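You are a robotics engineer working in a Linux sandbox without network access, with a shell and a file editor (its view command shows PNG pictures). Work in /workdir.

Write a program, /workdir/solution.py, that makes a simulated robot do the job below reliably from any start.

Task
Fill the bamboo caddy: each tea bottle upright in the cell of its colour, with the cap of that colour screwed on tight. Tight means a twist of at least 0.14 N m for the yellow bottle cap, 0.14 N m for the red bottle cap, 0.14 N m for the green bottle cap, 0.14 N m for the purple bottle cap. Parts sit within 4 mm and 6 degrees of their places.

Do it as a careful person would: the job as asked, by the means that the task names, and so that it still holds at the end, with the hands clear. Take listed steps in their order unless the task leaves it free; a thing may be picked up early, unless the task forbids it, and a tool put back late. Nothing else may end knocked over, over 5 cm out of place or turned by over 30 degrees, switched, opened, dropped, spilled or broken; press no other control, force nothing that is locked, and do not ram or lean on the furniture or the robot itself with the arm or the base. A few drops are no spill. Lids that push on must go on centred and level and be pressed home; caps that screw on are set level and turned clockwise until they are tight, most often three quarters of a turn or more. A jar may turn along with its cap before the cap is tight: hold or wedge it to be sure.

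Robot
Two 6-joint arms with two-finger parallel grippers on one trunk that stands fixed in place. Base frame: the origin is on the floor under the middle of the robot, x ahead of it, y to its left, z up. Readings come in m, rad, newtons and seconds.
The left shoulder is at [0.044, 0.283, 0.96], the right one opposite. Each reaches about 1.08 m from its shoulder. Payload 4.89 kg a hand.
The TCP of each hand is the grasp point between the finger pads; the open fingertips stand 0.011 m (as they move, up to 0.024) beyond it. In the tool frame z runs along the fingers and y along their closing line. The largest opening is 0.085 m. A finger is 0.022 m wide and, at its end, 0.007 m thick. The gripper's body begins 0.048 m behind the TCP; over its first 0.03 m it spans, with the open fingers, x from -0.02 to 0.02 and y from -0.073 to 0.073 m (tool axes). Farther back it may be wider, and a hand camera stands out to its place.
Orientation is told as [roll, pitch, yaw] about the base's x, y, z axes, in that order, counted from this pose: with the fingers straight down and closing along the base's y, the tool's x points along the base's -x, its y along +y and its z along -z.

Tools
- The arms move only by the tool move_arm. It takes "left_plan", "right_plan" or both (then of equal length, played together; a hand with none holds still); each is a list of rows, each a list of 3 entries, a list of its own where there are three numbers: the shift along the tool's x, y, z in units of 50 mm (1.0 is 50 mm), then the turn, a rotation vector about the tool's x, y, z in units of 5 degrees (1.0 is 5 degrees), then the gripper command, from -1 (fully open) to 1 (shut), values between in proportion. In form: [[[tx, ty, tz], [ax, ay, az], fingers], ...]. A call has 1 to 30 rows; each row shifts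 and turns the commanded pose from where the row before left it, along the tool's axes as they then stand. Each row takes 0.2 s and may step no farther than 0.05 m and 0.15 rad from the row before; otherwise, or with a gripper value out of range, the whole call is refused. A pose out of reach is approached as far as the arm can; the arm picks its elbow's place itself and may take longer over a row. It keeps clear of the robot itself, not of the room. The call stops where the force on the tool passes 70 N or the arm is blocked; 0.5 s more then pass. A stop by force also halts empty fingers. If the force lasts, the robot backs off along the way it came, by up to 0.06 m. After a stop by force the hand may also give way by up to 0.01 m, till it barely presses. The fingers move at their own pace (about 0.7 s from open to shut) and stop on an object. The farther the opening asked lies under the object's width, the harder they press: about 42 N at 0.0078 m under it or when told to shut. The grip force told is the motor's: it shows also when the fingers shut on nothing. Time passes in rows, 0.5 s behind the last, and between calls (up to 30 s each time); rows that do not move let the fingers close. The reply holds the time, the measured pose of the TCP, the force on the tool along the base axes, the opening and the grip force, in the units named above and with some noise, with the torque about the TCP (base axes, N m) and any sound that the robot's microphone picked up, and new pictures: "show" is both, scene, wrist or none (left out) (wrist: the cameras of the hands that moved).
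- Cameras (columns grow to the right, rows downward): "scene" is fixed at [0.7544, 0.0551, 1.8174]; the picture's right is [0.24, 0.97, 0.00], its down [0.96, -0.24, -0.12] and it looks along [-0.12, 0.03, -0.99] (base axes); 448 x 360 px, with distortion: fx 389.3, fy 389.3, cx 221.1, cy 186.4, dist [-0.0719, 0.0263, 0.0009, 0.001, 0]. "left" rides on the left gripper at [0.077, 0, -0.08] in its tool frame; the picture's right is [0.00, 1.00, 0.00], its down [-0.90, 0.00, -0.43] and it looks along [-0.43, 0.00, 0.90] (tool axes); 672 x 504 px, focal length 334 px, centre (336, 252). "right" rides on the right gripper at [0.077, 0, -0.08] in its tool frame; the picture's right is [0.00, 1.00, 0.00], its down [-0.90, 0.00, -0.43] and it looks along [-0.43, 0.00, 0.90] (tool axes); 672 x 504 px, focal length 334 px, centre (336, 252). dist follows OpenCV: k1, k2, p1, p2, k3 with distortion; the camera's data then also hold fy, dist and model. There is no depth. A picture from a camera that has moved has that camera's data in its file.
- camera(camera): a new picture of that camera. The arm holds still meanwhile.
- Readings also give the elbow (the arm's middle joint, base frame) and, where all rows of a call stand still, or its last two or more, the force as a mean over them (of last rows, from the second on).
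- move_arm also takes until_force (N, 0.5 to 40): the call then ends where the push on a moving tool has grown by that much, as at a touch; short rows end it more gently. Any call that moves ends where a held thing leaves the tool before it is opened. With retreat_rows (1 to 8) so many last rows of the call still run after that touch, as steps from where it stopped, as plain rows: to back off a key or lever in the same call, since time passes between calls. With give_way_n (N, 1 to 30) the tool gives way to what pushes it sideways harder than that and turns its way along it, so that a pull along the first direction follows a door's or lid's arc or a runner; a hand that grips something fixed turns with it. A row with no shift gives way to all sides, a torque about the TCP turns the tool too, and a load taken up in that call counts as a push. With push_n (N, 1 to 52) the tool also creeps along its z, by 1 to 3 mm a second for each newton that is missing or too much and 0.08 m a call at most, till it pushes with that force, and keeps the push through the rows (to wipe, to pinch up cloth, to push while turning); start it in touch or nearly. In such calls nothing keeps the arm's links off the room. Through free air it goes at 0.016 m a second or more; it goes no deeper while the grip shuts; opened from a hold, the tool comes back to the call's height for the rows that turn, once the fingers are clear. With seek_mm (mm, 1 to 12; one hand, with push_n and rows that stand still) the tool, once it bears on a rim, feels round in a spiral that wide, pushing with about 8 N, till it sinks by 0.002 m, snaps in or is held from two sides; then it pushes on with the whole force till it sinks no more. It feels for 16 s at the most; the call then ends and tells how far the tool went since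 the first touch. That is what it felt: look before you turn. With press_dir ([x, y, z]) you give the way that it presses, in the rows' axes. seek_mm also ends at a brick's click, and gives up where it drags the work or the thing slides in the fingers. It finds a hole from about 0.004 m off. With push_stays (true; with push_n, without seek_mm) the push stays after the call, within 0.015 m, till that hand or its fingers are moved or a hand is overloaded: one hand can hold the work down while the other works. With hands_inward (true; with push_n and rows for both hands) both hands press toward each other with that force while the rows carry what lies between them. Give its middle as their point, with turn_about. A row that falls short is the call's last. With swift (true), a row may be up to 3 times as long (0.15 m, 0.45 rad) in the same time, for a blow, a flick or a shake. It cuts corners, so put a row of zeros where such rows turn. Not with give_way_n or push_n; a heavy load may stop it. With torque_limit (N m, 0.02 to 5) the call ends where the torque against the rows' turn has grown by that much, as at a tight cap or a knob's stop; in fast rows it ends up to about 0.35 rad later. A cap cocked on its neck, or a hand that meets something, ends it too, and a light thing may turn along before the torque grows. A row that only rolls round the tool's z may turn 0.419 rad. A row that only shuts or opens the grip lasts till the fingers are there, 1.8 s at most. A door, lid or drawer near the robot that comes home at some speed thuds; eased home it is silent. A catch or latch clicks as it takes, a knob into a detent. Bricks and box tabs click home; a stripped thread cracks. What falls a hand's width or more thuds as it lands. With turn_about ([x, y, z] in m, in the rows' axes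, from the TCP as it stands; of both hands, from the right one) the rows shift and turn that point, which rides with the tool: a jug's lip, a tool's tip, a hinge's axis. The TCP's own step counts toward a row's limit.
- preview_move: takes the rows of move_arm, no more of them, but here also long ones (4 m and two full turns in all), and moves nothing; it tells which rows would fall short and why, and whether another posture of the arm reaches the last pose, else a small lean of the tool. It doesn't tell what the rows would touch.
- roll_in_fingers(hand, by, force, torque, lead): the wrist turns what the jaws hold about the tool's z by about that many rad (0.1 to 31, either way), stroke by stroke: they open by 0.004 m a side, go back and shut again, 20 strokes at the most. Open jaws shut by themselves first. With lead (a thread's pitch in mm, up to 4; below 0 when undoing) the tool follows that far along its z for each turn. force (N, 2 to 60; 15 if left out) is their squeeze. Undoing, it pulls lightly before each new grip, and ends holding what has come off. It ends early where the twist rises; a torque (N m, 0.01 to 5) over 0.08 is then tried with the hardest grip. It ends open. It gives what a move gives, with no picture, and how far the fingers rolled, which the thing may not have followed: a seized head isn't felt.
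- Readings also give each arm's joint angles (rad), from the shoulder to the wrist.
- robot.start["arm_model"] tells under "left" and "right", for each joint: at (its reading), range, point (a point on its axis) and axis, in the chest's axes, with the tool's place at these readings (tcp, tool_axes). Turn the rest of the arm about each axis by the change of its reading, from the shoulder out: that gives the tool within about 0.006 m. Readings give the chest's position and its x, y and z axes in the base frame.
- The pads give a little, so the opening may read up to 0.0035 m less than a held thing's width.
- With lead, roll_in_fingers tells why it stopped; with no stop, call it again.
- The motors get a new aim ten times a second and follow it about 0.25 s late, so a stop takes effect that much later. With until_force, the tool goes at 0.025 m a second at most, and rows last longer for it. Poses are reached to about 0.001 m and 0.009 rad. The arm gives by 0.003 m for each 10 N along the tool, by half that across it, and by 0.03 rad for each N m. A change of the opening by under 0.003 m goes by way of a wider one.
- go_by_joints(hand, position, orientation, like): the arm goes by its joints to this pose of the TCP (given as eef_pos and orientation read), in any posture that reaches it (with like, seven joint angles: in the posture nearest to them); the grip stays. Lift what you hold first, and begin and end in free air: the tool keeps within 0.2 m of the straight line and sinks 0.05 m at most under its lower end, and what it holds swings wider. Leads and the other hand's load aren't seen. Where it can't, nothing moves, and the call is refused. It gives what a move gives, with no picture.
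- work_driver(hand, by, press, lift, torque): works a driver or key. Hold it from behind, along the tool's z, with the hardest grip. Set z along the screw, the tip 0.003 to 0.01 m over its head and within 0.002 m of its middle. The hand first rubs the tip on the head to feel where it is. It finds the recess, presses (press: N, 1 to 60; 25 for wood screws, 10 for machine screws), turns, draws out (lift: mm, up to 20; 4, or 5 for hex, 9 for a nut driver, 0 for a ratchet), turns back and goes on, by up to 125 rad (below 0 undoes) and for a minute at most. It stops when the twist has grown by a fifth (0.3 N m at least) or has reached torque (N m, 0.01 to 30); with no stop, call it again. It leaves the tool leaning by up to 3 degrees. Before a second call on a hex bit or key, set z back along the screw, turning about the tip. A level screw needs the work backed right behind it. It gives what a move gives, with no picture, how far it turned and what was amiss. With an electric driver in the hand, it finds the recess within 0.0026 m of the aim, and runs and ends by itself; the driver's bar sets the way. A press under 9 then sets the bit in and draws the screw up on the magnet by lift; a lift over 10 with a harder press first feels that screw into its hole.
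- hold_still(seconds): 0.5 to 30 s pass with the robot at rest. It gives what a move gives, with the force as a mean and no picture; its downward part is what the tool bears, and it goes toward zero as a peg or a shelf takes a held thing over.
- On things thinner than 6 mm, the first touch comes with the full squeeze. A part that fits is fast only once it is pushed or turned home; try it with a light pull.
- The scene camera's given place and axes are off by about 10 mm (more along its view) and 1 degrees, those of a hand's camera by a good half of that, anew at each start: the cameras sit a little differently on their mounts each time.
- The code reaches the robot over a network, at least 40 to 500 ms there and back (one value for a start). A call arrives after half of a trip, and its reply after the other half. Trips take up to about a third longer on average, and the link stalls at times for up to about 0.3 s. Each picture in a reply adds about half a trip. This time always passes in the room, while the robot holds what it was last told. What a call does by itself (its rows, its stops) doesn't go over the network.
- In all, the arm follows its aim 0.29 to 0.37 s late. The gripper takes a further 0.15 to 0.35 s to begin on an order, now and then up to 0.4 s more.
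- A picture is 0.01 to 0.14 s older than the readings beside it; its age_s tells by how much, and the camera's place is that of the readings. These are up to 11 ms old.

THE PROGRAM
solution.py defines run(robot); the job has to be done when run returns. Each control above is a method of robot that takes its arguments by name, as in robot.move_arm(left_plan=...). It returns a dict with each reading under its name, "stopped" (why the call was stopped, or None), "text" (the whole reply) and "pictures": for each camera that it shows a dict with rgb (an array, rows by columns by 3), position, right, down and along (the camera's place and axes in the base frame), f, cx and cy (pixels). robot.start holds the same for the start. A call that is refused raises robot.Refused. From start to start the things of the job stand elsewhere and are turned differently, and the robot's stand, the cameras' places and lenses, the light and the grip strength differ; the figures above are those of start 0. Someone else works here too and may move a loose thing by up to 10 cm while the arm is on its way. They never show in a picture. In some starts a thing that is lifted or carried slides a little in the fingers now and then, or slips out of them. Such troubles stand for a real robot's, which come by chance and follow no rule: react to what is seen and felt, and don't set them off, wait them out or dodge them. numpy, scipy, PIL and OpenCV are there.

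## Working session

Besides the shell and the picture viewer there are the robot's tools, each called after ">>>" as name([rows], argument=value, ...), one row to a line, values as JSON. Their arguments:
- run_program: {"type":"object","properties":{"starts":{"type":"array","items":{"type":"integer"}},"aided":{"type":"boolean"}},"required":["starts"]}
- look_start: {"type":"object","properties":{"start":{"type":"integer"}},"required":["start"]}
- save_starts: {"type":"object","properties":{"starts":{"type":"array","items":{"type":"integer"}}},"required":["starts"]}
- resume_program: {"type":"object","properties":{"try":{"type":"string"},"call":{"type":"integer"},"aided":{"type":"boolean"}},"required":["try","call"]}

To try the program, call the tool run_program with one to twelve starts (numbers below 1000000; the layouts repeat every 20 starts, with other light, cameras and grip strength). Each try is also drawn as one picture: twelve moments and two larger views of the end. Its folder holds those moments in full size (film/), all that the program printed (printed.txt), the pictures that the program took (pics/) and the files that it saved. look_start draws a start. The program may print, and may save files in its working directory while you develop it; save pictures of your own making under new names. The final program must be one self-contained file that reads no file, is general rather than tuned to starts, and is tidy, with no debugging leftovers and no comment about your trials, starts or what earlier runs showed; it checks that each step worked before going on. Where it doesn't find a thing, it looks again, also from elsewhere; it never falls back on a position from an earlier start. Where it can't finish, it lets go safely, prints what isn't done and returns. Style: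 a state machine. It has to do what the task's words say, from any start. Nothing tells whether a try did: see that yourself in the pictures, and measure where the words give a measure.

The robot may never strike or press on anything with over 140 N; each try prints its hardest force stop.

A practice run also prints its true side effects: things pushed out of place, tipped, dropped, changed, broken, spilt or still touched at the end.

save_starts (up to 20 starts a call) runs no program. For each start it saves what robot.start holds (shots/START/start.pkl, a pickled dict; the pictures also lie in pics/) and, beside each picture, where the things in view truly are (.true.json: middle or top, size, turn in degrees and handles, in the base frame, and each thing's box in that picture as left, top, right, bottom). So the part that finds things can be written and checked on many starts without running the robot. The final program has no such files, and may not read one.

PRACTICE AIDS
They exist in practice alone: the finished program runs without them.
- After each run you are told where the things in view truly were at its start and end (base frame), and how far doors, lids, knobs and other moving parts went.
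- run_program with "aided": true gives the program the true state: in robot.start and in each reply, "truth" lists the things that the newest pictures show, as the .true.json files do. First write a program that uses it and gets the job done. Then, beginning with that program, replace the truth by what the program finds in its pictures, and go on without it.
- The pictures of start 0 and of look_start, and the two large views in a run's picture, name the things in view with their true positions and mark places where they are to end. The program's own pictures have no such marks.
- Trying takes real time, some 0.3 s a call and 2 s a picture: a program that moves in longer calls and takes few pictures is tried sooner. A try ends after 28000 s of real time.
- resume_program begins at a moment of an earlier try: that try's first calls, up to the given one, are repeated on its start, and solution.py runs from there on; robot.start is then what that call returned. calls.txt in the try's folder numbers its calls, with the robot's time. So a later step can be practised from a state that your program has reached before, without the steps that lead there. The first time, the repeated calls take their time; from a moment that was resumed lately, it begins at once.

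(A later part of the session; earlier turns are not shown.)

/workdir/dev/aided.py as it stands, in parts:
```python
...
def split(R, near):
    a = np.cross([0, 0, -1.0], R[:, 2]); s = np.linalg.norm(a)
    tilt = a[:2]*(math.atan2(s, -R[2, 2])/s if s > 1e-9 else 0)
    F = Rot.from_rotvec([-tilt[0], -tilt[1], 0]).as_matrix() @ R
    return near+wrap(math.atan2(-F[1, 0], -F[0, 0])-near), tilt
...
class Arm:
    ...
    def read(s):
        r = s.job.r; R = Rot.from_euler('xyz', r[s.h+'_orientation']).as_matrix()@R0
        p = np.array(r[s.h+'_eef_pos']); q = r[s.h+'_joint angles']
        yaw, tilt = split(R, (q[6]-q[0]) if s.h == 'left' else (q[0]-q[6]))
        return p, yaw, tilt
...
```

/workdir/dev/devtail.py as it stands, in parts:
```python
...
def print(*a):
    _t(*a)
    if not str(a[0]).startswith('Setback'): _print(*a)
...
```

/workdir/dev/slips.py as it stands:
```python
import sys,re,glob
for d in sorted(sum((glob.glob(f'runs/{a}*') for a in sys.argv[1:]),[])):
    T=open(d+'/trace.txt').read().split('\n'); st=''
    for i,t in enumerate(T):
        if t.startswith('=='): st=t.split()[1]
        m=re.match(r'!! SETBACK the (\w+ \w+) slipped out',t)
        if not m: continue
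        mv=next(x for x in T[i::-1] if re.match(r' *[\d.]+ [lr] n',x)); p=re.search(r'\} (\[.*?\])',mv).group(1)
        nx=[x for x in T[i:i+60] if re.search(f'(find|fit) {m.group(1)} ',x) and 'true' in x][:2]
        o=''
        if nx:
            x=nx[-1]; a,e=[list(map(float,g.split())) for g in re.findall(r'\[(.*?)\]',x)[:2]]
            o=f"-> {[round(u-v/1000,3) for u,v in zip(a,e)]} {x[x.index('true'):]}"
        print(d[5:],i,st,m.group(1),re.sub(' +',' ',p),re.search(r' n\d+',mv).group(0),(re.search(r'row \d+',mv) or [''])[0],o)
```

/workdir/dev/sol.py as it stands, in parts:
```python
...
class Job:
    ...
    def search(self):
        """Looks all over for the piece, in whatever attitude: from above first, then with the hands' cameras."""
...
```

>>> run_program(starts=[120,121,122,123,124,125,126,127,128,129,130,131], aided=false)

```text
start 120: the program ran to its end; ended at 653 s after 211 calls; force stops 0; side effects: none; picture: runs/019_start120/film.png
truly, at the start (base frame, m): bamboo bottle caddy middle [0.768, 0.039, 0.826], turned -116.0 degrees; chrysanthemum tea bottle middle [0.798, 0.273, 0.872], turned -74.0 degrees; hawthorn tea bottle middle [0.686, 0.337, 0.872], turned -82.0 degrees; mint tea bottle middle [0.7, 0.261, 0.872], turned 24.0 degrees; mulberry tea bottle middle [0.78, 0.357, 0.872], turned -82.0 degrees; yellow bottle cap middle [0.7, -0.195, 0.817], turned -76.0 degrees; red bottle cap middle [0.795, -0.228, 0.817], turned 102.0 degrees; green bottle cap middle [0.774, -0.177, 0.817], turned -76.0 degrees; purple bottle cap middle [0.718, -0.269, 0.817], turned -76.0 degrees; cap board middle [0.746, -0.223, 0.805], turned -76.0 degrees; bottle board middle [0.742, 0.305, 0.805], turned -78.0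 degrees
truly, at the end (base frame, m): bamboo bottle caddy middle [0.768, 0.039, 0.826], turned -117.0 degrees; chrysanthemum tea bottle middle [0.813, 0.131, 0.874], turned 60.0 degrees; hawthorn tea bottle middle [0.783, 0.07, 0.874], turned -30.0 degrees; mint tea bottle middle [0.753, 0.009, 0.874], turned 150.0 degrees; mulberry tea bottle middle [0.722, -0.052, 0.874], turned -30.0 degrees; yellow bottle cap middle [0.813, 0.131, 0.932], turned -20.0 degrees; red bottle cap middle [0.783, 0.07, 0.933], turned -158.0 degrees; green bottle cap middle [0.753, 0.009, 0.933], turned -15.0 degrees; purple bottle cap middle [0.722, -0.052, 0.933], turned -10.0 degrees
truly, parts that move: kitchen scale tare button slides from 0 (shut) to 2 (open) mm: -0 at the start, -0 to -0 on the way, -0 at the end; kettle switch turns from 0 (shut) to 14 (open) degrees: 0 at the start, 0 to 0 on the way, 0 at the end; kettle lid turns from 0 (shut) to 82 (open) degrees: -0 at the start, -0 to -0 on the way, -0 at the end
All four bottles stand in their cells with their caps tight.

start 121: the program ran to its end; ended at 640 s after 207 calls; force stops 0; side effects: none; picture: runs/019_start121/film.png
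truly, at the start (base frame, m): bamboo bottle caddy middle [0.615, -0.031, 0.826], turned -126.0 degrees; chrysanthemum tea bottle middle [0.684, 0.195, 0.872], turned -90.0 degrees; hawthorn tea bottle middle [0.595, 0.288, 0.872], turned -98.0 degrees; mint tea bottle middle [0.588, 0.202, 0.872], turned -90.0 degrees; mulberry tea bottle middle [0.691, 0.281, 0.872], turned -98.0 degrees; yellow bottle cap middle [0.654, -0.227, 0.817], turned -91.0 degrees; red bottle cap middle [0.728, -0.305, 0.817], turned -91.0 degrees; green bottle cap middle [0.73, -0.229, 0.817], turned -91.0 degrees; purple bottle cap middle [0.652, -0.303, 0.817], turned -91.0 degrees; bottle board middle [0.64, 0.242, 0.805], turned -94.0 degrees; cap board middle [0.691, -0.266, 0.805], turned -91.0 degrees
truly, at the end (base frame, m): bamboo bottle caddy middle [0.616, -0.032, 0.826], turned -126.0 degrees; chrysanthemum tea bottle middle [0.676, 0.051, 0.874], turned -39.0 degrees; hawthorn tea bottle middle [0.636, -0.004, 0.874], turned -39.0 degrees; mint tea bottle middle [0.595, -0.059, 0.874], turned 53.0 degrees; mulberry tea bottle middle [0.555, -0.114, 0.874], turned 51.0 degrees; yellow bottle cap middle [0.676, 0.051, 0.932], turned -16.0 degrees; red bottle cap middle [0.636, -0.004, 0.933], turned -13.0 degrees; green bottle cap middle [0.595, -0.059, 0.933], turned -72.0 degrees; purple bottle cap middle [0.555, -0.114, 0.933], turned -20.0 degrees; bottle board middle [0.64, 0.242, 0.805], turned -94.0 degrees; cap board middle [0.691, -0.266, 0.805], turned -91.0 degrees
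truly, parts that move: kitchen scale tare button slides from 0 (shut) to 2 (open) mm: -0 at the start, -0 to -0 on the way, -0 at the end; kettle switch turns from 0 (shut) to 14 (open) degrees: 0 at the start, 0 to 0 on the way, 0 at the end
All four bottles stand in their cells with their caps tight.

start 122: the program ran to its end; ended at 781 s after 277 calls; force stops 0; side effects: none; picture: runs/019_start122/film.png
truly, at the start (base frame, m): bamboo bottle caddy middle [0.825, 0.063, 0.826], turned -89.0 degrees; chrysanthemum tea bottle middle [0.815, 0.345, 0.872], turned 119.0 degrees; hawthorn tea bottle middle [0.712, 0.38, 0.872], turned -70.0 degrees; mint tea bottle middle [0.716, 0.309, 0.872], turned -72.0 degrees; mulberry tea bottle middle [0.799, 0.418, 0.872], turned -80.0 degrees; yellow bottle cap middle [0.713, -0.14, 0.818], turned 130.0 degrees; red bottle cap middle [0.818, -0.211, 0.817], turned -134.0 degrees; green bottle cap middle [0.783, -0.138, 0.817], turned -18.0 degrees; purple bottle cap middle [0.732, -0.216, 0.817], turned -89.0 degrees; cap board middle [0.769, -0.177, 0.805], turned -89.0 degrees; bottle board middle [0.763, 0.364, 0.805], turned -76.0 degrees
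truly, at the end (base frame, m): bamboo bottle caddy middle [0.825, 0.063, 0.826], turned -89.0 degrees; chrysanthemum tea bottle middle [0.823, 0.165, 0.874], turned -2.0 degrees; hawthorn tea bottle middle [0.824, 0.097, 0.874], turned 178.0 degrees; mint tea bottle middle [0.825, 0.029, 0.874], turned -92.0 degrees; mulberry tea bottle middle [0.826, -0.039, 0.874], turned -92.0 degrees; yellow bottle cap middle [0.823, 0.165, 0.933], turned -154.0 degrees; red bottle cap middle [0.824, 0.097, 0.933], turned -41.0 degrees; green bottle cap middle [0.825, 0.029, 0.933], turned -108.0 degrees; purple bottle cap middle [0.826, -0.039, 0.933], turned -21.0 degrees
truly, parts that move: kitchen scale tare button slides from 0 (shut) to 2 (open) mm: -0 at the start, -0 to -0 on the way, -0 at the end; kettle switch turns from 0 (shut) to 14 (open) degrees: 0 at the start, 0 to 0 on the way, 0 at the end
All four bottles stand in their cells with their caps tight.

start 123: the program ran to its end; ended at 636 s after 236 calls; force stops 0; side effects: none; picture: runs/019_start123/film.png
truly, at the start (base frame, m): bamboo bottle caddy middle [0.729, 0.025, 0.826], turned -88.0 degrees; chrysanthemum tea bottle middle [0.773, 0.26, 0.872], turned -82.0 degrees; hawthorn tea bottle middle [0.661, 0.342, 0.872], turned -172.0 degrees; mint tea bottle middle [0.683, 0.245, 0.873], turned -139.0 degrees; mulberry tea bottle middle [0.767, 0.345, 0.872], turned -90.0 degrees; yellow bottle cap middle [0.62, -0.167, 0.819], turned -72.0 degrees; red bottle cap middle [0.697, -0.257, 0.817], turned -87.0 degrees; green bottle cap middle [0.693, -0.182, 0.817], turned -87.0 degrees; purple bottle cap middle [0.621, -0.261, 0.817], turned -87.0 degrees; cap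 board middle [0.657, -0.221, 0.805], turned -87.0 degrees; bottle board middle [0.722, 0.299, 0.805], turned -86.0 degrees; kitchen scale tare button middle [0.864, -0.27, 0.819], slid to -0.0 (shut 0.0, open 0.002)
truly, at the end (base frame, m): bamboo bottle caddy middle [0.729, 0.025, 0.826], turned -88.0 degrees; chrysanthemum tea bottle middle [0.724, 0.127, 0.874], turned -90.0 degrees; hawthorn tea bottle middle [0.727, 0.059, 0.874], turned 89.0 degrees; mint tea bottle middle [0.73, -0.009, 0.874], turned 179.0 degrees; mulberry tea bottle middle [0.733, -0.077, 0.874], turned 179.0 degrees; yellow bottle cap middle [0.724, 0.127, 0.933], turned -4.0 degrees; red bottle cap middle [0.727, 0.059, 0.932], turned -11.0 degrees; green bottle cap middle [0.73, -0.009, 0.932], turned -90.0 degrees; purple bottle cap middle [0.733, -0.077, 0.933], turned -18.0 degrees; cap board middle [0.657, -0.221, 0.805], turned -87.0 degrees; bottle board middle [0.722, 0.299, 0.805], turned -86.0 degrees
truly, parts that move: kitchen scale tare button slides from 0 (shut) to 2 (open) mm: -0 at the start, -0 to -0 on the way, -0 at the end; kettle switch turns from 0 (shut) to 14 (open) degrees: 0 at the start, 0 to 0 on the way, 0 at the end; kettle lid turns from 0 (shut) to 82 (open) degrees: -0 at the start, -0 to -0 on the way, -0 at the end
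All four bottles stand in their cells with their caps tight.

start 124: the program ran to its end; ended at 575 s after 196 calls; force stops 0; side effects: none; picture: runs/019_start124/film.png
truly, at the start (base frame, m): bamboo bottle caddy middle [0.747, 0.037, 0.826], turned -133.0 degrees; chrysanthemum tea bottle middle [0.835, 0.327, 0.872], turned -78.0 degrees; hawthorn tea bottle middle [0.747, 0.403, 0.872], turned -105.0 degrees; mint tea bottle middle [0.766, 0.323, 0.872], turned 7.0 degrees; mulberry tea bottle middle [0.824, 0.412, 0.872], turned -86.0 degrees; yellow bottle cap middle [0.741, -0.152, 0.817], turned -90.0 degrees; red bottle cap middle [0.817, -0.228, 0.817], turned -90.0 degrees; green bottle cap middle [0.834, -0.165, 0.818], turned 77.0 degrees; purple bottle cap middle [0.741, -0.228, 0.817], turned -90.0 degrees; cap board middle [0.779, -0.19, 0.805], turned -90.0 degrees; bottle board middle [0.782, 0.363, 0.805], turned -82.0 degrees
truly, at the end (base frame, m): bamboo bottle caddy middle [0.747, 0.037, 0.826], turned -133.0 degrees; chrysanthemum tea bottle middle [0.817, 0.111, 0.874], turned -46.0 degrees; hawthorn tea bottle middle [0.771, 0.061, 0.874], turned -137.0 degrees; mint tea bottle middle [0.724, 0.012, 0.874], turned 43.0 degrees; mulberry tea bottle middle [0.677, -0.037, 0.874], turned -47.0 degrees; yellow bottle cap middle [0.817, 0.111, 0.932], turned -30.0 degrees; red bottle cap middle [0.771, 0.061, 0.932], turned -14.0 degrees; green bottle cap middle [0.724, 0.012, 0.933], turned 139.0 degrees; purple bottle cap middle [0.677, -0.037, 0.933], turned -15.0 degrees
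truly, parts that move: kitchen scale tare button slides from 0 (shut) to 2 (open) mm: -0 at the start, -0 to -0 on the way, -0 at the end; kettle switch turns from 0 (shut) to 14 (open) degrees: 0 at the start, 0 to 0 on the way, 0 at the end
All four bottles stand in their cells with their caps tight.

start 125: the program ran to its end; ended at 543 s after 183 calls; force stops 0; side effects: none; picture: runs/019_start125/film.png
truly, at the start (base frame, m): bamboo bottle caddy middle [0.744, 0.076, 0.826], turned -48.0 degrees; chrysanthemum tea bottle middle [0.789, 0.292, 0.874], turned -12.0 degrees; hawthorn tea bottle middle [0.708, 0.412, 0.872], turned -105.0 degrees; mint tea bottle middle [0.691, 0.328, 0.872], turned -97.0 degrees; mulberry tea bottle middle [0.802, 0.393, 0.872], turned -105.0 degrees; yellow bottle cap middle [0.701, -0.12, 0.818], turned 151.0 degrees; red bottle cap middle [0.759, -0.207, 0.817], turned -44.0 degrees; green bottle cap middle [0.766, -0.134, 0.817], turned -89.0 degrees; purple bottle cap middle [0.692, -0.212, 0.817], turned -89.0 degrees; cap board middle [0.729, -0.173, 0.805], turned -89.0 degrees; bottle board middle [0.746, 0.36, 0.805], turned -101.0 degrees
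truly, at the end (base frame, m): bamboo bottle caddy middle [0.744, 0.076, 0.826], turned -48.0 degrees; chrysanthemum tea bottle middle [0.676, 0.152, 0.874], turned -51.0 degrees; hawthorn tea bottle middle [0.722, 0.101, 0.874], turned 129.0 degrees; mint tea bottle middle [0.767, 0.051, 0.874], turned -141.0 degrees; mulberry tea bottle middle [0.812, 0.0, 0.874], turned -141.0 degrees; yellow bottle cap middle [0.676, 0.152, 0.933], turned -137.0 degrees; red bottle cap middle [0.722, 0.101, 0.932], turned 35.0 degrees; green bottle cap middle [0.767, 0.051, 0.933], turned -24.0 degrees; purple bottle cap middle [0.812, 0.0, 0.932], turned -20.0 degrees; bottle board middle [0.746, 0.36, 0.805], turned -101.0 degrees
truly, parts that move: kitchen scale tare button slides from 0 (shut) to 2 (open) mm: -0 at the start, -0 to -0 on the way, -0 at the end; kettle switch turns from 0 (shut) to 14 (open) degrees: 0 at the start, 0 to 0 on the way, 0 at the end
All four bottles stand in their cells with their caps tight.

start 126: the program ran to its end; ended at 553 s after 189 calls; force stops 0; side effects: none; picture: runs/019_start126/film.png
truly, at the start (base frame, m): bamboo bottle caddy middle [0.772, 0.065, 0.826], turned -72.0 degrees; chrysanthemum tea bottle middle [0.835, 0.303, 0.872], turned 14.0 degrees; hawthorn tea bottle middle [0.752, 0.361, 0.872], turned -81.0 degrees; mint tea bottle middle [0.772, 0.277, 0.872], turned -73.0 degrees; mulberry tea bottle middle [0.821, 0.384, 0.873], turned -31.0 degrees; yellow bottle cap middle [0.674, -0.137, 0.817], turned -87.0 degrees; red bottle cap middle [0.77, -0.223, 0.819], turned 90.0 degrees; green bottle cap middle [0.75, -0.133, 0.817], turned -87.0 degrees; purple bottle cap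 middle [0.688, -0.194, 0.817], turned 82.0 degrees; bottle board middle [0.809, 0.33, 0.805], turned -77.0 degrees; cap board middle [0.714, -0.173, 0.805], turned -87.0 degrees
truly, at the end (base frame, m): bamboo bottle caddy middle [0.772, 0.065, 0.826], turned -73.0 degrees; chrysanthemum tea bottle middle [0.741, 0.162, 0.874], turned -76.0 degrees; hawthorn tea bottle middle [0.762, 0.097, 0.874], turned -166.0 degrees; mint tea bottle middle [0.782, 0.032, 0.874], turned -76.0 degrees; mulberry tea bottle middle [0.803, -0.033, 0.874], turned -166.0 degrees; yellow bottle cap middle [0.741, 0.162, 0.932], turned -18.0 degrees; red bottle cap middle [0.762, 0.097, 0.933], turned 170.0 degrees; green bottle cap middle [0.782, 0.032, 0.933], turned -27.0 degrees; purple bottle cap middle [0.803, -0.033, 0.933], turned 135.0 degrees
truly, parts that move: kitchen scale tare button slides from 0 (shut) to 2 (open) mm: -0 at the start, -0 to -0 on the way, -0 at the end; kettle switch turns from 0 (shut) to 14 (open) degrees: 0 at the start, 0 to 0 on the way, 0 at the end; kettle lid turns from 0 (shut) to 82 (open) degrees: -0 at the start, -0 to -0 on the way, -0 at the end
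All four bottles stand in their cells with their caps tight.

start 127: the program ran to its end; ended at 498 s after 184 calls; force stops 0; side effects: none; picture: runs/019_start127/film.png
truly, at the start (base frame, m): bamboo bottle caddy middle [0.688, 0.006, 0.826], turned -98.0 degrees; chrysanthemum tea bottle middle [0.722, 0.278, 0.872], turned -148.0 degrees; hawthorn tea bottle middle [0.593, 0.328, 0.872], turned -76.0 degrees; mint tea bottle middle [0.619, 0.246, 0.872], turned -68.0 degrees; mulberry tea bottle middle [0.684, 0.357, 0.872], turned -76.0 degrees; yellow bottle cap middle [0.647, -0.178, 0.819], turned -3.0 degrees; red bottle cap middle [0.727, -0.278, 0.817], turned -95.0 degrees; green bottle cap middle [0.734, -0.202, 0.817], turned -95.0 degrees; purple bottle cap middle [0.666, -0.244, 0.817], turned 88.0 degrees; cap board middle [0.693, -0.237, 0.805], turned -95.0 degrees; kitchen scale tare button middle [0.814, -0.27, 0.819], slid to -0.0 (shut 0.0, open 0.002); bottle board middle [0.652, 0.302, 0.805], turned -72.0 degrees; kitchen scale middle [0.9, -0.215, 0.809], turned -90.0 degrees; dish cloth middle [0.884, 0.001, 0.803]; rock sugar tub middle [0.9, 0.19, 0.835], turned -87.0 degrees
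truly, at the end (base frame, m): bamboo bottle caddy middle [0.688, 0.007, 0.826], turned -98.0 degrees; chrysanthemum tea bottle middle [0.702, 0.108, 0.874], turned 79.0 degrees; hawthorn tea bottle middle [0.693, 0.04, 0.874], turned 169.0 degrees; mint tea bottle middle [0.684, -0.027, 0.874], turned -101.0 degrees; mulberry tea bottle middle [0.675, -0.095, 0.874], turned -101.0 degrees; yellow bottle cap middle [0.702, 0.108, 0.932], turned 26.0 degrees; red bottle cap middle [0.693, 0.04, 0.933], turned -19.0 degrees; green bottle cap middle [0.684, -0.027, 0.933], turned -23.0 degrees; purple bottle cap middle [0.675, -0.095, 0.932], turned 154.0 degrees; bottle board middle [0.652, 0.302, 0.805], turned -72.0 degrees; cap board middle [0.693, -0.237, 0.805], turned -95.0 degrees
truly, parts that move: kitchen scale tare button slides from 0 (shut) to 2 (open) mm: -0 at the start, -0 to -0 on the way, -0 at the end; kettle switch turns from 0 (shut) to 14 (open) degrees: 0 at the start, 0 to 0 on the way, 0 at the end
All four bottles stand in their cells with their caps tight.

start 128: the program ran to its end; ended at 653 s after 213 calls; force stops 0; side effects: none; picture: runs/019_start128/film.png
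truly, at the start (base frame, m): bamboo bottle caddy middle [0.801, 0.057, 0.826], turned -99.0 degrees; chrysanthemum tea bottle middle [0.822, 0.284, 0.872], turned -105.0 degrees; hawthorn tea bottle middle [0.758, 0.364, 0.873], turned 150.0 degrees; mint tea bottle middle [0.73, 0.27, 0.872], turned -86.0 degrees; mulberry tea bottle middle [0.832, 0.368, 0.873], turned 89.0 degrees; yellow bottle cap middle [0.686, -0.156, 0.817], turned -142.0 degrees; red bottle cap middle [0.783, -0.229, 0.818], turned 108.0 degrees; green bottle cap middle [0.77, -0.15, 0.817], turned -93.0 degrees; purple bottle cap middle [0.69, -0.223, 0.817], turned -93.0 degrees; cap board middle [0.73, -0.187, 0.805], turned -93.0 degrees; bottle board middle [0.778, 0.313, 0.805], turned -90.0 degrees
truly, at the end (base frame, m): bamboo bottle caddy middle [0.801, 0.057, 0.826], turned -99.0 degrees; chrysanthemum tea bottle middle [0.817, 0.158, 0.874], turned 78.0 degrees; hawthorn tea bottle middle [0.807, 0.091, 0.874], turned 78.0 degrees; mint tea bottle middle [0.796, 0.023, 0.874], turned 168.0 degrees; mulberry tea bottle middle [0.785, -0.044, 0.874], turned -12.0 degrees; yellow bottle cap middle [0.817, 0.158, 0.933], turned -71.0 degrees; red bottle cap middle [0.807, 0.091, 0.932], turned 170.0 degrees; green bottle cap middle [0.796, 0.023, 0.933], turned -34.0 degrees; purple bottle cap middle [0.785, -0.044, 0.933], turned -23.0 degrees
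truly, parts that move: kitchen scale tare button slides from 0 (shut) to 2 (open) mm: -0 at the start, -0 to -0 on the way, -0 at the end; kettle switch turns from 0 (shut) to 14 (open) degrees: 0 at the start, 0 to 0 on the way, 0 at the end; kettle lid turns from 0 (shut) to 82 (open) degrees: -0 at the start, -0 to -0 on the way, -0 at the end
All four bottles stand in their cells with their caps tight.

start 129: the program ran to its end; ended at 611 s after 195 calls; force stops 0; side effects: none; picture: runs/019_start129/film.png
truly, at the start (base frame, m): bamboo bottle caddy middle [0.766, 0.088, 0.826], turned -84.0 degrees; chrysanthemum tea bottle middle [0.843, 0.331, 0.872], turned -75.0 degrees; hawthorn tea bottle middle [0.712, 0.378, 0.874], turned -82.0 degrees; mint tea bottle middle [0.749, 0.312, 0.872], turned -75.0 degrees; mulberry tea bottle middle [0.788, 0.4, 0.872], turned 158.0 degrees; yellow bottle cap middle [0.722, -0.129, 0.817], turned -98.0 degrees; red bottle cap middle [0.787, -0.214, 0.817], turned -98.0 degrees; green bottle cap middle [0.797, -0.139, 0.817], turned -98.0 degrees; purple bottle cap middle [0.724, -0.197, 0.817], turned -134.0 degrees; cap board middle [0.754, -0.172, 0.805], turned -98.0 degrees; kitchen scale tare button middle [0.914, -0.22, 0.819], slid to -0.0 (shut 0.0, open 0.002)
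truly, at the end (base frame, m): bamboo bottle caddy middle [0.766, 0.088, 0.826], turned -84.0 degrees; chrysanthemum tea bottle middle [0.755, 0.189, 0.874], turned -177.0 degrees; hawthorn tea bottle middle [0.762, 0.121, 0.874], turned -176.0 degrees; mint tea bottle middle [0.769, 0.054, 0.874], turned -87.0 degrees; mulberry tea bottle middle [0.777, -0.014, 0.874], turned 93.0 degrees; yellow bottle cap middle [0.755, 0.189, 0.933], turned -22.0 degrees; red bottle cap middle [0.762, 0.121, 0.933], turned 0.0 degrees; green bottle cap middle [0.769, 0.054, 0.933], turned -38.0 degrees; purple bottle cap middle [0.777, -0.014, 0.933], turned -76.0 degrees
truly, parts that move: kitchen scale tare button slides from 0 (shut) to 2 (open) mm: -0 at the start, -0 to -0 on the way, -0 at the end; kettle switch turns from 0 (shut) to 14 (open) degrees: 0 at the start, 0 to 0 on the way, 0 at the end; kettle lid turns from 0 (shut) to 82 (open) degrees: -0 at the start, -0 to -0 on the way, -0 at the end
All four bottles stand in their cells with their caps tight.

start 130: the program ran to its end; ended at 697 s after 252 calls; force stops 0; side effects: none; picture: runs/019_start130/film.png
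truly, at the start (base frame, m): bamboo bottle caddy middle [0.843, -0.047, 0.826], turned -89.0 degrees; chrysanthemum tea bottle middle [0.875, 0.184, 0.874], turned -172.0 degrees; hawthorn tea bottle middle [0.772, 0.287, 0.872], turned -102.0 degrees; mint tea bottle middle [0.795, 0.197, 0.872], turned 30.0 degrees; mulberry tea bottle middle [0.885, 0.252, 0.873], turned -9.0 degrees; yellow bottle cap middle [0.714, -0.242, 0.817], turned -90.0 degrees; red bottle cap middle [0.79, -0.318, 0.817], turned -90.0 degrees; green bottle cap middle [0.79, -0.242, 0.817], turned -90.0 degrees; purple bottle cap middle [0.714, -0.318, 0.817], turned -90.0 degrees; bottle board middle [0.813, 0.238, 0.805], turned -98.0 degrees; cap board middle [0.752, -0.28, 0.805], turned -90.0 degrees
truly, at the end (base frame, m): bamboo bottle caddy middle [0.843, -0.047, 0.826], turned -89.0 degrees; chrysanthemum tea bottle middle [0.841, 0.055, 0.874], turned 178.0 degrees; hawthorn tea bottle middle [0.842, -0.013, 0.874], turned -92.0 degrees; mint tea bottle middle [0.843, -0.081, 0.874], turned 88.0 degrees; mulberry tea bottle middle [0.844, -0.149, 0.874], turned 88.0 degrees; yellow bottle cap middle [0.841, 0.055, 0.933], turned -14.0 degrees; red bottle cap middle [0.842, -0.013, 0.933], turned -18.0 degrees; green bottle cap middle [0.843, -0.081, 0.932], turned -41.0 degrees; purple bottle cap middle [0.844, -0.149, 0.933], turned -29.0 degrees
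truly, parts that move: kitchen scale tare button slides from 0 (shut) to 2 (open) mm: -0 at the start, -0 to -0 on the way, -0 at the end; kettle switch turns from 0 (shut) to 14 (open) degrees: 0 at the start, 0 to 0 on the way, 0 at the end
All four bottles stand in their cells with their caps tight.

start 131: the program ran to its end; ended at 569 s after 183 calls; force stops 0; side effects: none; picture: runs/019_start131/film.png
truly, at the start (base frame, m): bamboo bottle caddy middle [0.719, 0.042, 0.826], turned -96.0 degrees; chrysanthemum tea bottle middle [0.753, 0.278, 0.872], turned -83.0 degrees; hawthorn tea bottle middle [0.653, 0.359, 0.872], turned -91.0 degrees; mint tea bottle middle [0.677, 0.285, 0.872], turned -82.0 degrees; mulberry tea bottle middle [0.749, 0.364, 0.872], turned -91.0 degrees; yellow bottle cap middle [0.707, -0.165, 0.817], turned -89.0 degrees; red bottle cap middle [0.785, -0.239, 0.817], turned -89.0 degrees; green bottle cap middle [0.789, -0.172, 0.817], turned 129.0 degrees; purple bottle cap middle [0.709, -0.241, 0.817], turned -89.0 degrees; bottle board middle [0.703, 0.319, 0.805], turned -87.0 degrees; cap board middle [0.746, -0.202, 0.805], turned -89.0 degrees; kitchen scale tare button middle [0.864, -0.27, 0.819], slid to -0.0 (shut 0.0, open 0.002)
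truly, at the end (base frame, m): bamboo bottle caddy middle [0.719, 0.042, 0.826], turned -96.0 degrees; chrysanthemum tea bottle middle [0.731, 0.144, 0.874], turned -99.0 degrees; hawthorn tea bottle middle [0.723, 0.076, 0.874], turned 80.0 degrees; mint tea bottle middle [0.715, 0.009, 0.874], turned 171.0 degrees; mulberry tea bottle middle [0.708, -0.059, 0.874], turned 171.0 degrees; yellow bottle cap middle [0.731, 0.144, 0.933], turned -18.0 degrees; red bottle cap middle [0.723, 0.076, 0.933], turned -11.0 degrees; green bottle cap middle [0.715, 0.009, 0.933], turned -171.0 degrees; purple bottle cap middle [0.708, -0.059, 0.933], turned -19.0 degrees; bottle board middle [0.703, 0.319, 0.805], turned -87.0 degrees
truly, parts that move: kitchen scale tare button slides from 0 (shut) to 2 (open) mm: -0 at the start, -0 to -0 on the way, -0 at the end; kettle switch turns from 0 (shut) to 14 (open) degrees: 0 at the start, 0 to 0 on the way, 0 at the end
All four bottles stand in their cells with their caps tight.
```

```bash
cd /workdir && cp solution.py dev/v019_solution.py && mkdir -p dev/v019 && cp src/* dev/v019/ && python dev/slips.py 019; for r in runs/019_*; do echo "== $r"; cat $r/printed.txt | head -20; done; cat dev/devtail.py
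```

```text
019_start121 89 grasp red bottle [0.5958, 0.288, 1.0048]  n10 row 7 
019_start121 324 grasp green cap [0.7291, -0.2304, 0.9896]  n10 row 10 
019_start122 418 grasp green cap [0.7814, -0.138, 0.9893]  n10 row 10 
019_start123 351 grasp green cap [0.6915, -0.1815, 0.9894]  n10 row 10 
019_start128 57 grasp green bottle [0.7287, 0.2698, 1.0216]  n10 row 8 
019_start128 288 set_down red cap [0.67, 0.0021, 0.9565]  n30 row 9 
019_start130 85 grasp red bottle [0.7208, 0.0007, 1.0058]  n10 row 7 
== runs/019_start120
All four bottles stand in their cells with their caps tight.
== runs/019_start121
All four bottles stand in their cells with their caps tight.
== runs/019_start122
All four bottles stand in their cells with their caps tight.
== runs/019_start123
All four bottles stand in their cells with their caps tight.
== runs/019_start124
All four bottles stand in their cells with their caps tight.
== runs/019_start125
All four bottles stand in their cells with their caps tight.
== runs/019_start126
All four bottles stand in their cells with their caps tight.
== runs/019_start127
All four bottles stand in their cells with their caps tight.
== runs/019_start128
All four bottles stand in their cells with their caps tight.
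== runs/019_start129
All four bottles stand in their cells with their caps tight.
== runs/019_start130
All four bottles stand in their cells with their caps tight.
== runs/019_start131
All four bottles stand in their cells with their caps tight.


# ======== development harness (not part of the final program) ========
import pickle as _pk, traceback as _tb, time as _time
np.set_printoptions(precision=4, suppress=True, linewidth=220)
_TR = open('trace.txt', 'w'); _LOG = []; _T = {}
_TEA = dict(yellow='chrysanthemum', red='hawthorn', green='mint', purple='mulberry')
def _t(*a): _TR.write(' '.join(map(str, a)) + '\n'); _TR.flush()
def _nm(p): return _TEA[p.colour] + ' tea bottle' if isinstance(p, Bottle) else p.colour + ' bottle cap'
_JOB = [None, '']
class _Rob:
    def __init__(s, r): s.r = r; s.start = r.start; s.Refused = r.Refused
    def __getattr__(s, n):
        f = getattr(s.r, n)
        def g(**k):
            r = f(**k)
            for t in r.get('truth') or []: _T[t['name']] = t
            h = 'left' if 'left_plan' in k else 'right' if 'right_plan' in k else None
            if h:
                o = {a: b for a, b in k.items() if 'plan' not in a and b != 'none'}
                _t(f"{r['clock']:6.1f} {h[0]} n{len(k[h + '_plan'])}", o, r[h + '_eef_pos'], r[h + '_orientation'], 'F', r[h + '_contact_force'], 'M', r[h + '_moment'], 'w', r[h + '_width'], (r['stopped'] or '')[:90])
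            for c, pc in (r.get('pictures') or {}).items():
                j = _JOB[0]; a = j.arm
                _LOG.append(dict(hand=c, tag=_JOB[1], pic=pc, r={x: y for x, y in r.items() if x not in ('pictures', 'text', 'truth')}, all=dict(_T), held=a.load and _nm(a.load), piece=j.piece and _nm(j.piece),
                                 mount=a.mount.copy(), grip=a.grip and (a.grip.axes.copy(), a.grip.origin.copy()), caddy=j.caddy.pose and (j.caddy.pose.axes, j.caddy.pose.origin), filled=set(j.caddy.filled)))
                _t('      picture', len(_LOG) - 1)
            return r
        return g
def _err(p, pose):
    t = _T.get(_nm(p))
    if pose is None: return 'none'
    return f"at {pose(p.middle)} tilt {math.degrees(pose.tilt):.1f}" + (f" brg {math.degrees(bearing(pose.axes[:, 2])):.0f}" * int(pose.lies) + f" err {((pose(p.middle) - t['centre']) * 1000).round(1)} true tilt {t['tilt']} yaw {t['yaw']}" if t else '')
def _wrap_state(n):
    f = getattr(Job, n)
    def g(self):
        _JOB[:] = self, n; _t('==', n, self.piece and self.piece.name, self.arm.side)
        try: return f(self)
        except Setback as e: _t('!! SETBACK', e); raise
        except Exception as e: _t('!! ERROR', _tb.format_exc()); _print('ERROR', _tb.format_exc()[-400:]); raise
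    g.__name__ = n; setattr(Job, n, g)
for _n in 'survey calibrate take_stock choose search locate grasp deliver set_down insert seat screw unscrew recover inspect finish report turn_over abandon drag'.split():
    if hasattr(Job, _n): _wrap_state(_n)
_refine, _fit, _find, _mg, _sob = refine, fit_piece, find_piece, Arm.measure_grip, Job.see_on_bottle
_deep = [0]
def refine(views, thing, *a, **k):
    pose, sh = _refine(views, thing, *a, **k)
    if isinstance(thing, Caddy):
        t = _T.get('bamboo bottle caddy'); _t('      caddy', pose.origin, round(math.degrees(pose.yaw), 2), np.round(sh, 2), t and (t['centre'], t['yaw']), k.get('mount'))
    return pose, sh
def fit_piece(view, p, *a, **k):
    s, pose = _fit(view, p, *a, **k)
    if not _deep[0]: _t('      fit', p.name, round(s, 2), _err(p, pose))
    return s, pose
def find_piece(view, p, *a, **k):
    _deep[0] += 1; s, pose = _find(view, p, *a, **k); _deep[0] -= 1
    _t('      find', p.name, round(float(s), 2), _err(p, pose)); return s, pose
_tri = triangulate
def triangulate(views, p, rough):
    s, pose = _tri(views, p, rough); _t('      tri', p.name, round(float(s), 2), _err(p, pose)); return s, pose
_print = print
def print(*a):
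    _t(*a)
    if not str(a[0]).startswith('Setback'): _print(*a)
def _mg2(self, view):
    ok = _mg(self, view); _t('      grip', self.grip_seen, self.grip.origin, np.degrees(lean_of(DOWN @ self.grip.axes[:, 2])).round(1), _err(self.load, self.pose @ self.grip)); return ok
Arm.measure_grip = _mg2
def run(robot):
    j = Job(_Rob(robot)); _JOB[0] = j
    try: j.run()
    except Exception: print(_tb.format_exc()[-900:]); _t(_tb.format_exc())
    finally: _pk.dump(_LOG, open('log.pkl', 'wb'))
```

View /workdir/runs/019_start122/film.png

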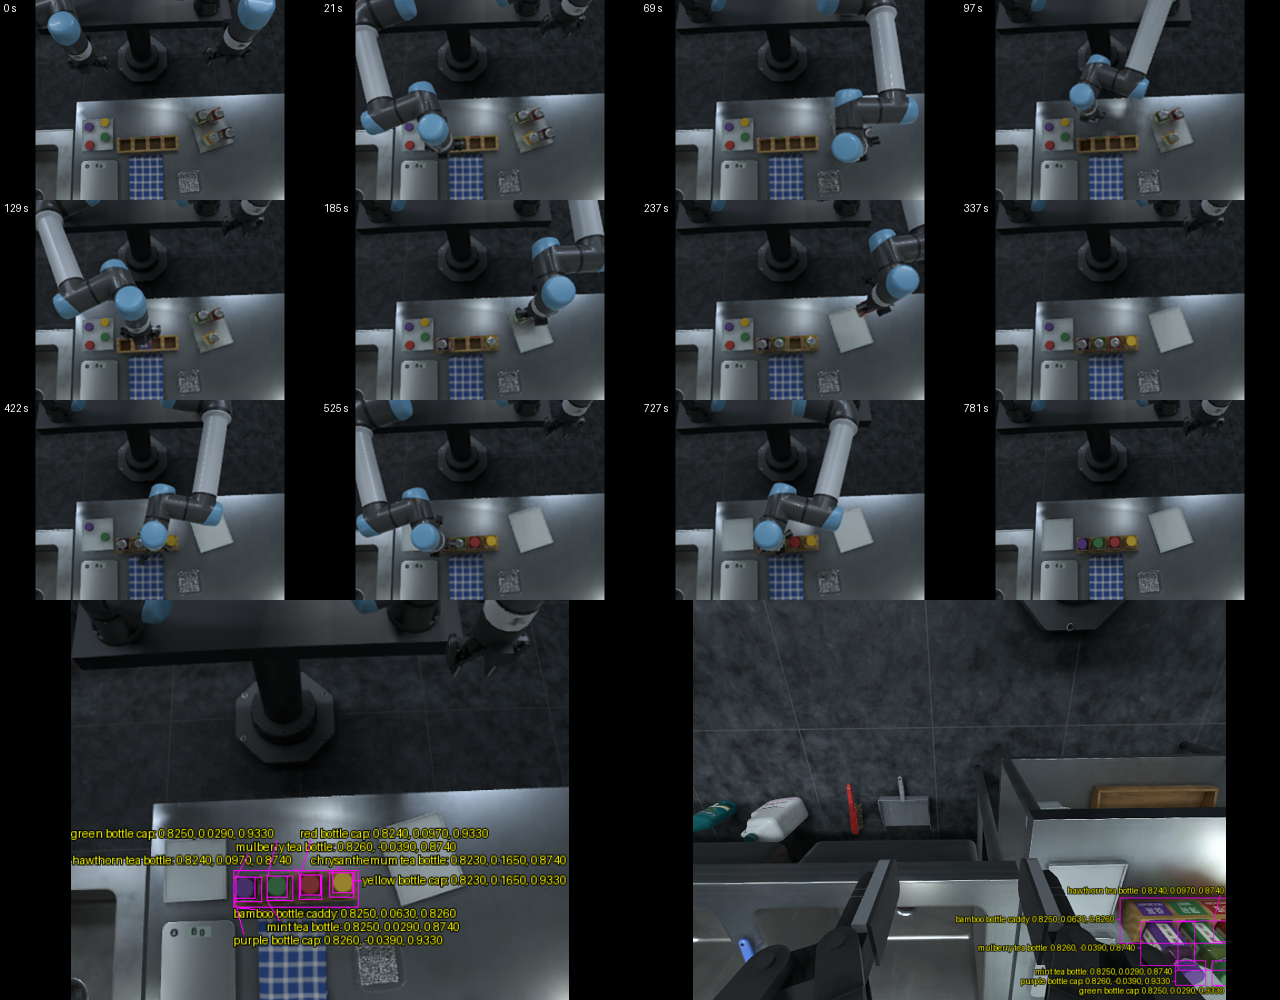

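```bash
cd /workdir && cat > dev/tw.py <<'E'
import sys,re,glob,numpy as np
for d in sorted(glob.glob(f'runs/{sys.argv[1]}_*')):
    L=open(d+'/trace.txt').read().split('\n'); st=None; cur=[]; out=[]; setb=[]; fmax=0
    for l in L:
        if l.startswith('=='):
            if st and st[1]=='screw': out.append((st[2],cur))
            st=l.split(); cur=[]
        m=re.search(r'F \[([^\]]*)\] M \[([^\]]*)\]',l)
        if m:
            F=np.array([float(x) for x in m[1].replace(',',' ').split()]); fmax=max(fmax,np.linalg.norm(F))
            if st and st[1]=='screw': cur.append(float(m[2].replace(',',' ').split()[2]))
        if l.startswith('!!'): setb.append(st[1]+':'+l[11:70])
    print(d[5:], 'Fmax %.0f'%fmax, ' '.join(f"{c}:{max(v):.2f}" for c,v in out), setb)
E
python dev/tw.py 019
```

```text
019_start120 Fmax 7 purple:0.23 yellow:0.27 red:0.23 green:0.23 []
019_start121 Fmax 8 red:0.21 purple:0.21 green:0.21 yellow:0.27 ['grasp:the red bottle slipped out', 'grasp:the green cap slipped out']
019_start122 Fmax 7 yellow:0.21 red:0.23 purple:0.26 green:0.21 ['grasp:the green cap slipped out']
019_start123 Fmax 8 yellow:0.23 purple:0.23 red:0.24 green:0.25 ['grasp:the green cap slipped out']
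019_start124 Fmax 7 yellow:0.26 purple:0.21 green:0.21 red:0.23 []
019_start125 Fmax 7 yellow:0.21 green:0.21 red:0.22 purple:0.27 []
019_start126 Fmax 7 green:0.22 red:0.23 purple:0.25 yellow:0.25 ['grasp:the yellow cap has moved']
019_start127 Fmax 7 red:0.24 purple:0.25 green:0.21 yellow:0.25 []
019_start128 Fmax 7 yellow:0.23 green:0.23 purple:0.21 red:0.24 ['grasp:the green bottle slipped out', 'set_down:the red cap slipped out']
019_start129 Fmax 7 yellow:0.21 green:0.21 red:0.23 purple:0.21 []
019_start130 Fmax 7 red:0.21 purple:0.22 yellow:0.21 green:0.24 ['grasp:the red bottle slipped out']
019_start131 Fmax 7 yellow:0.22 red:0.24 purple:0.22 green:0.22 []
```

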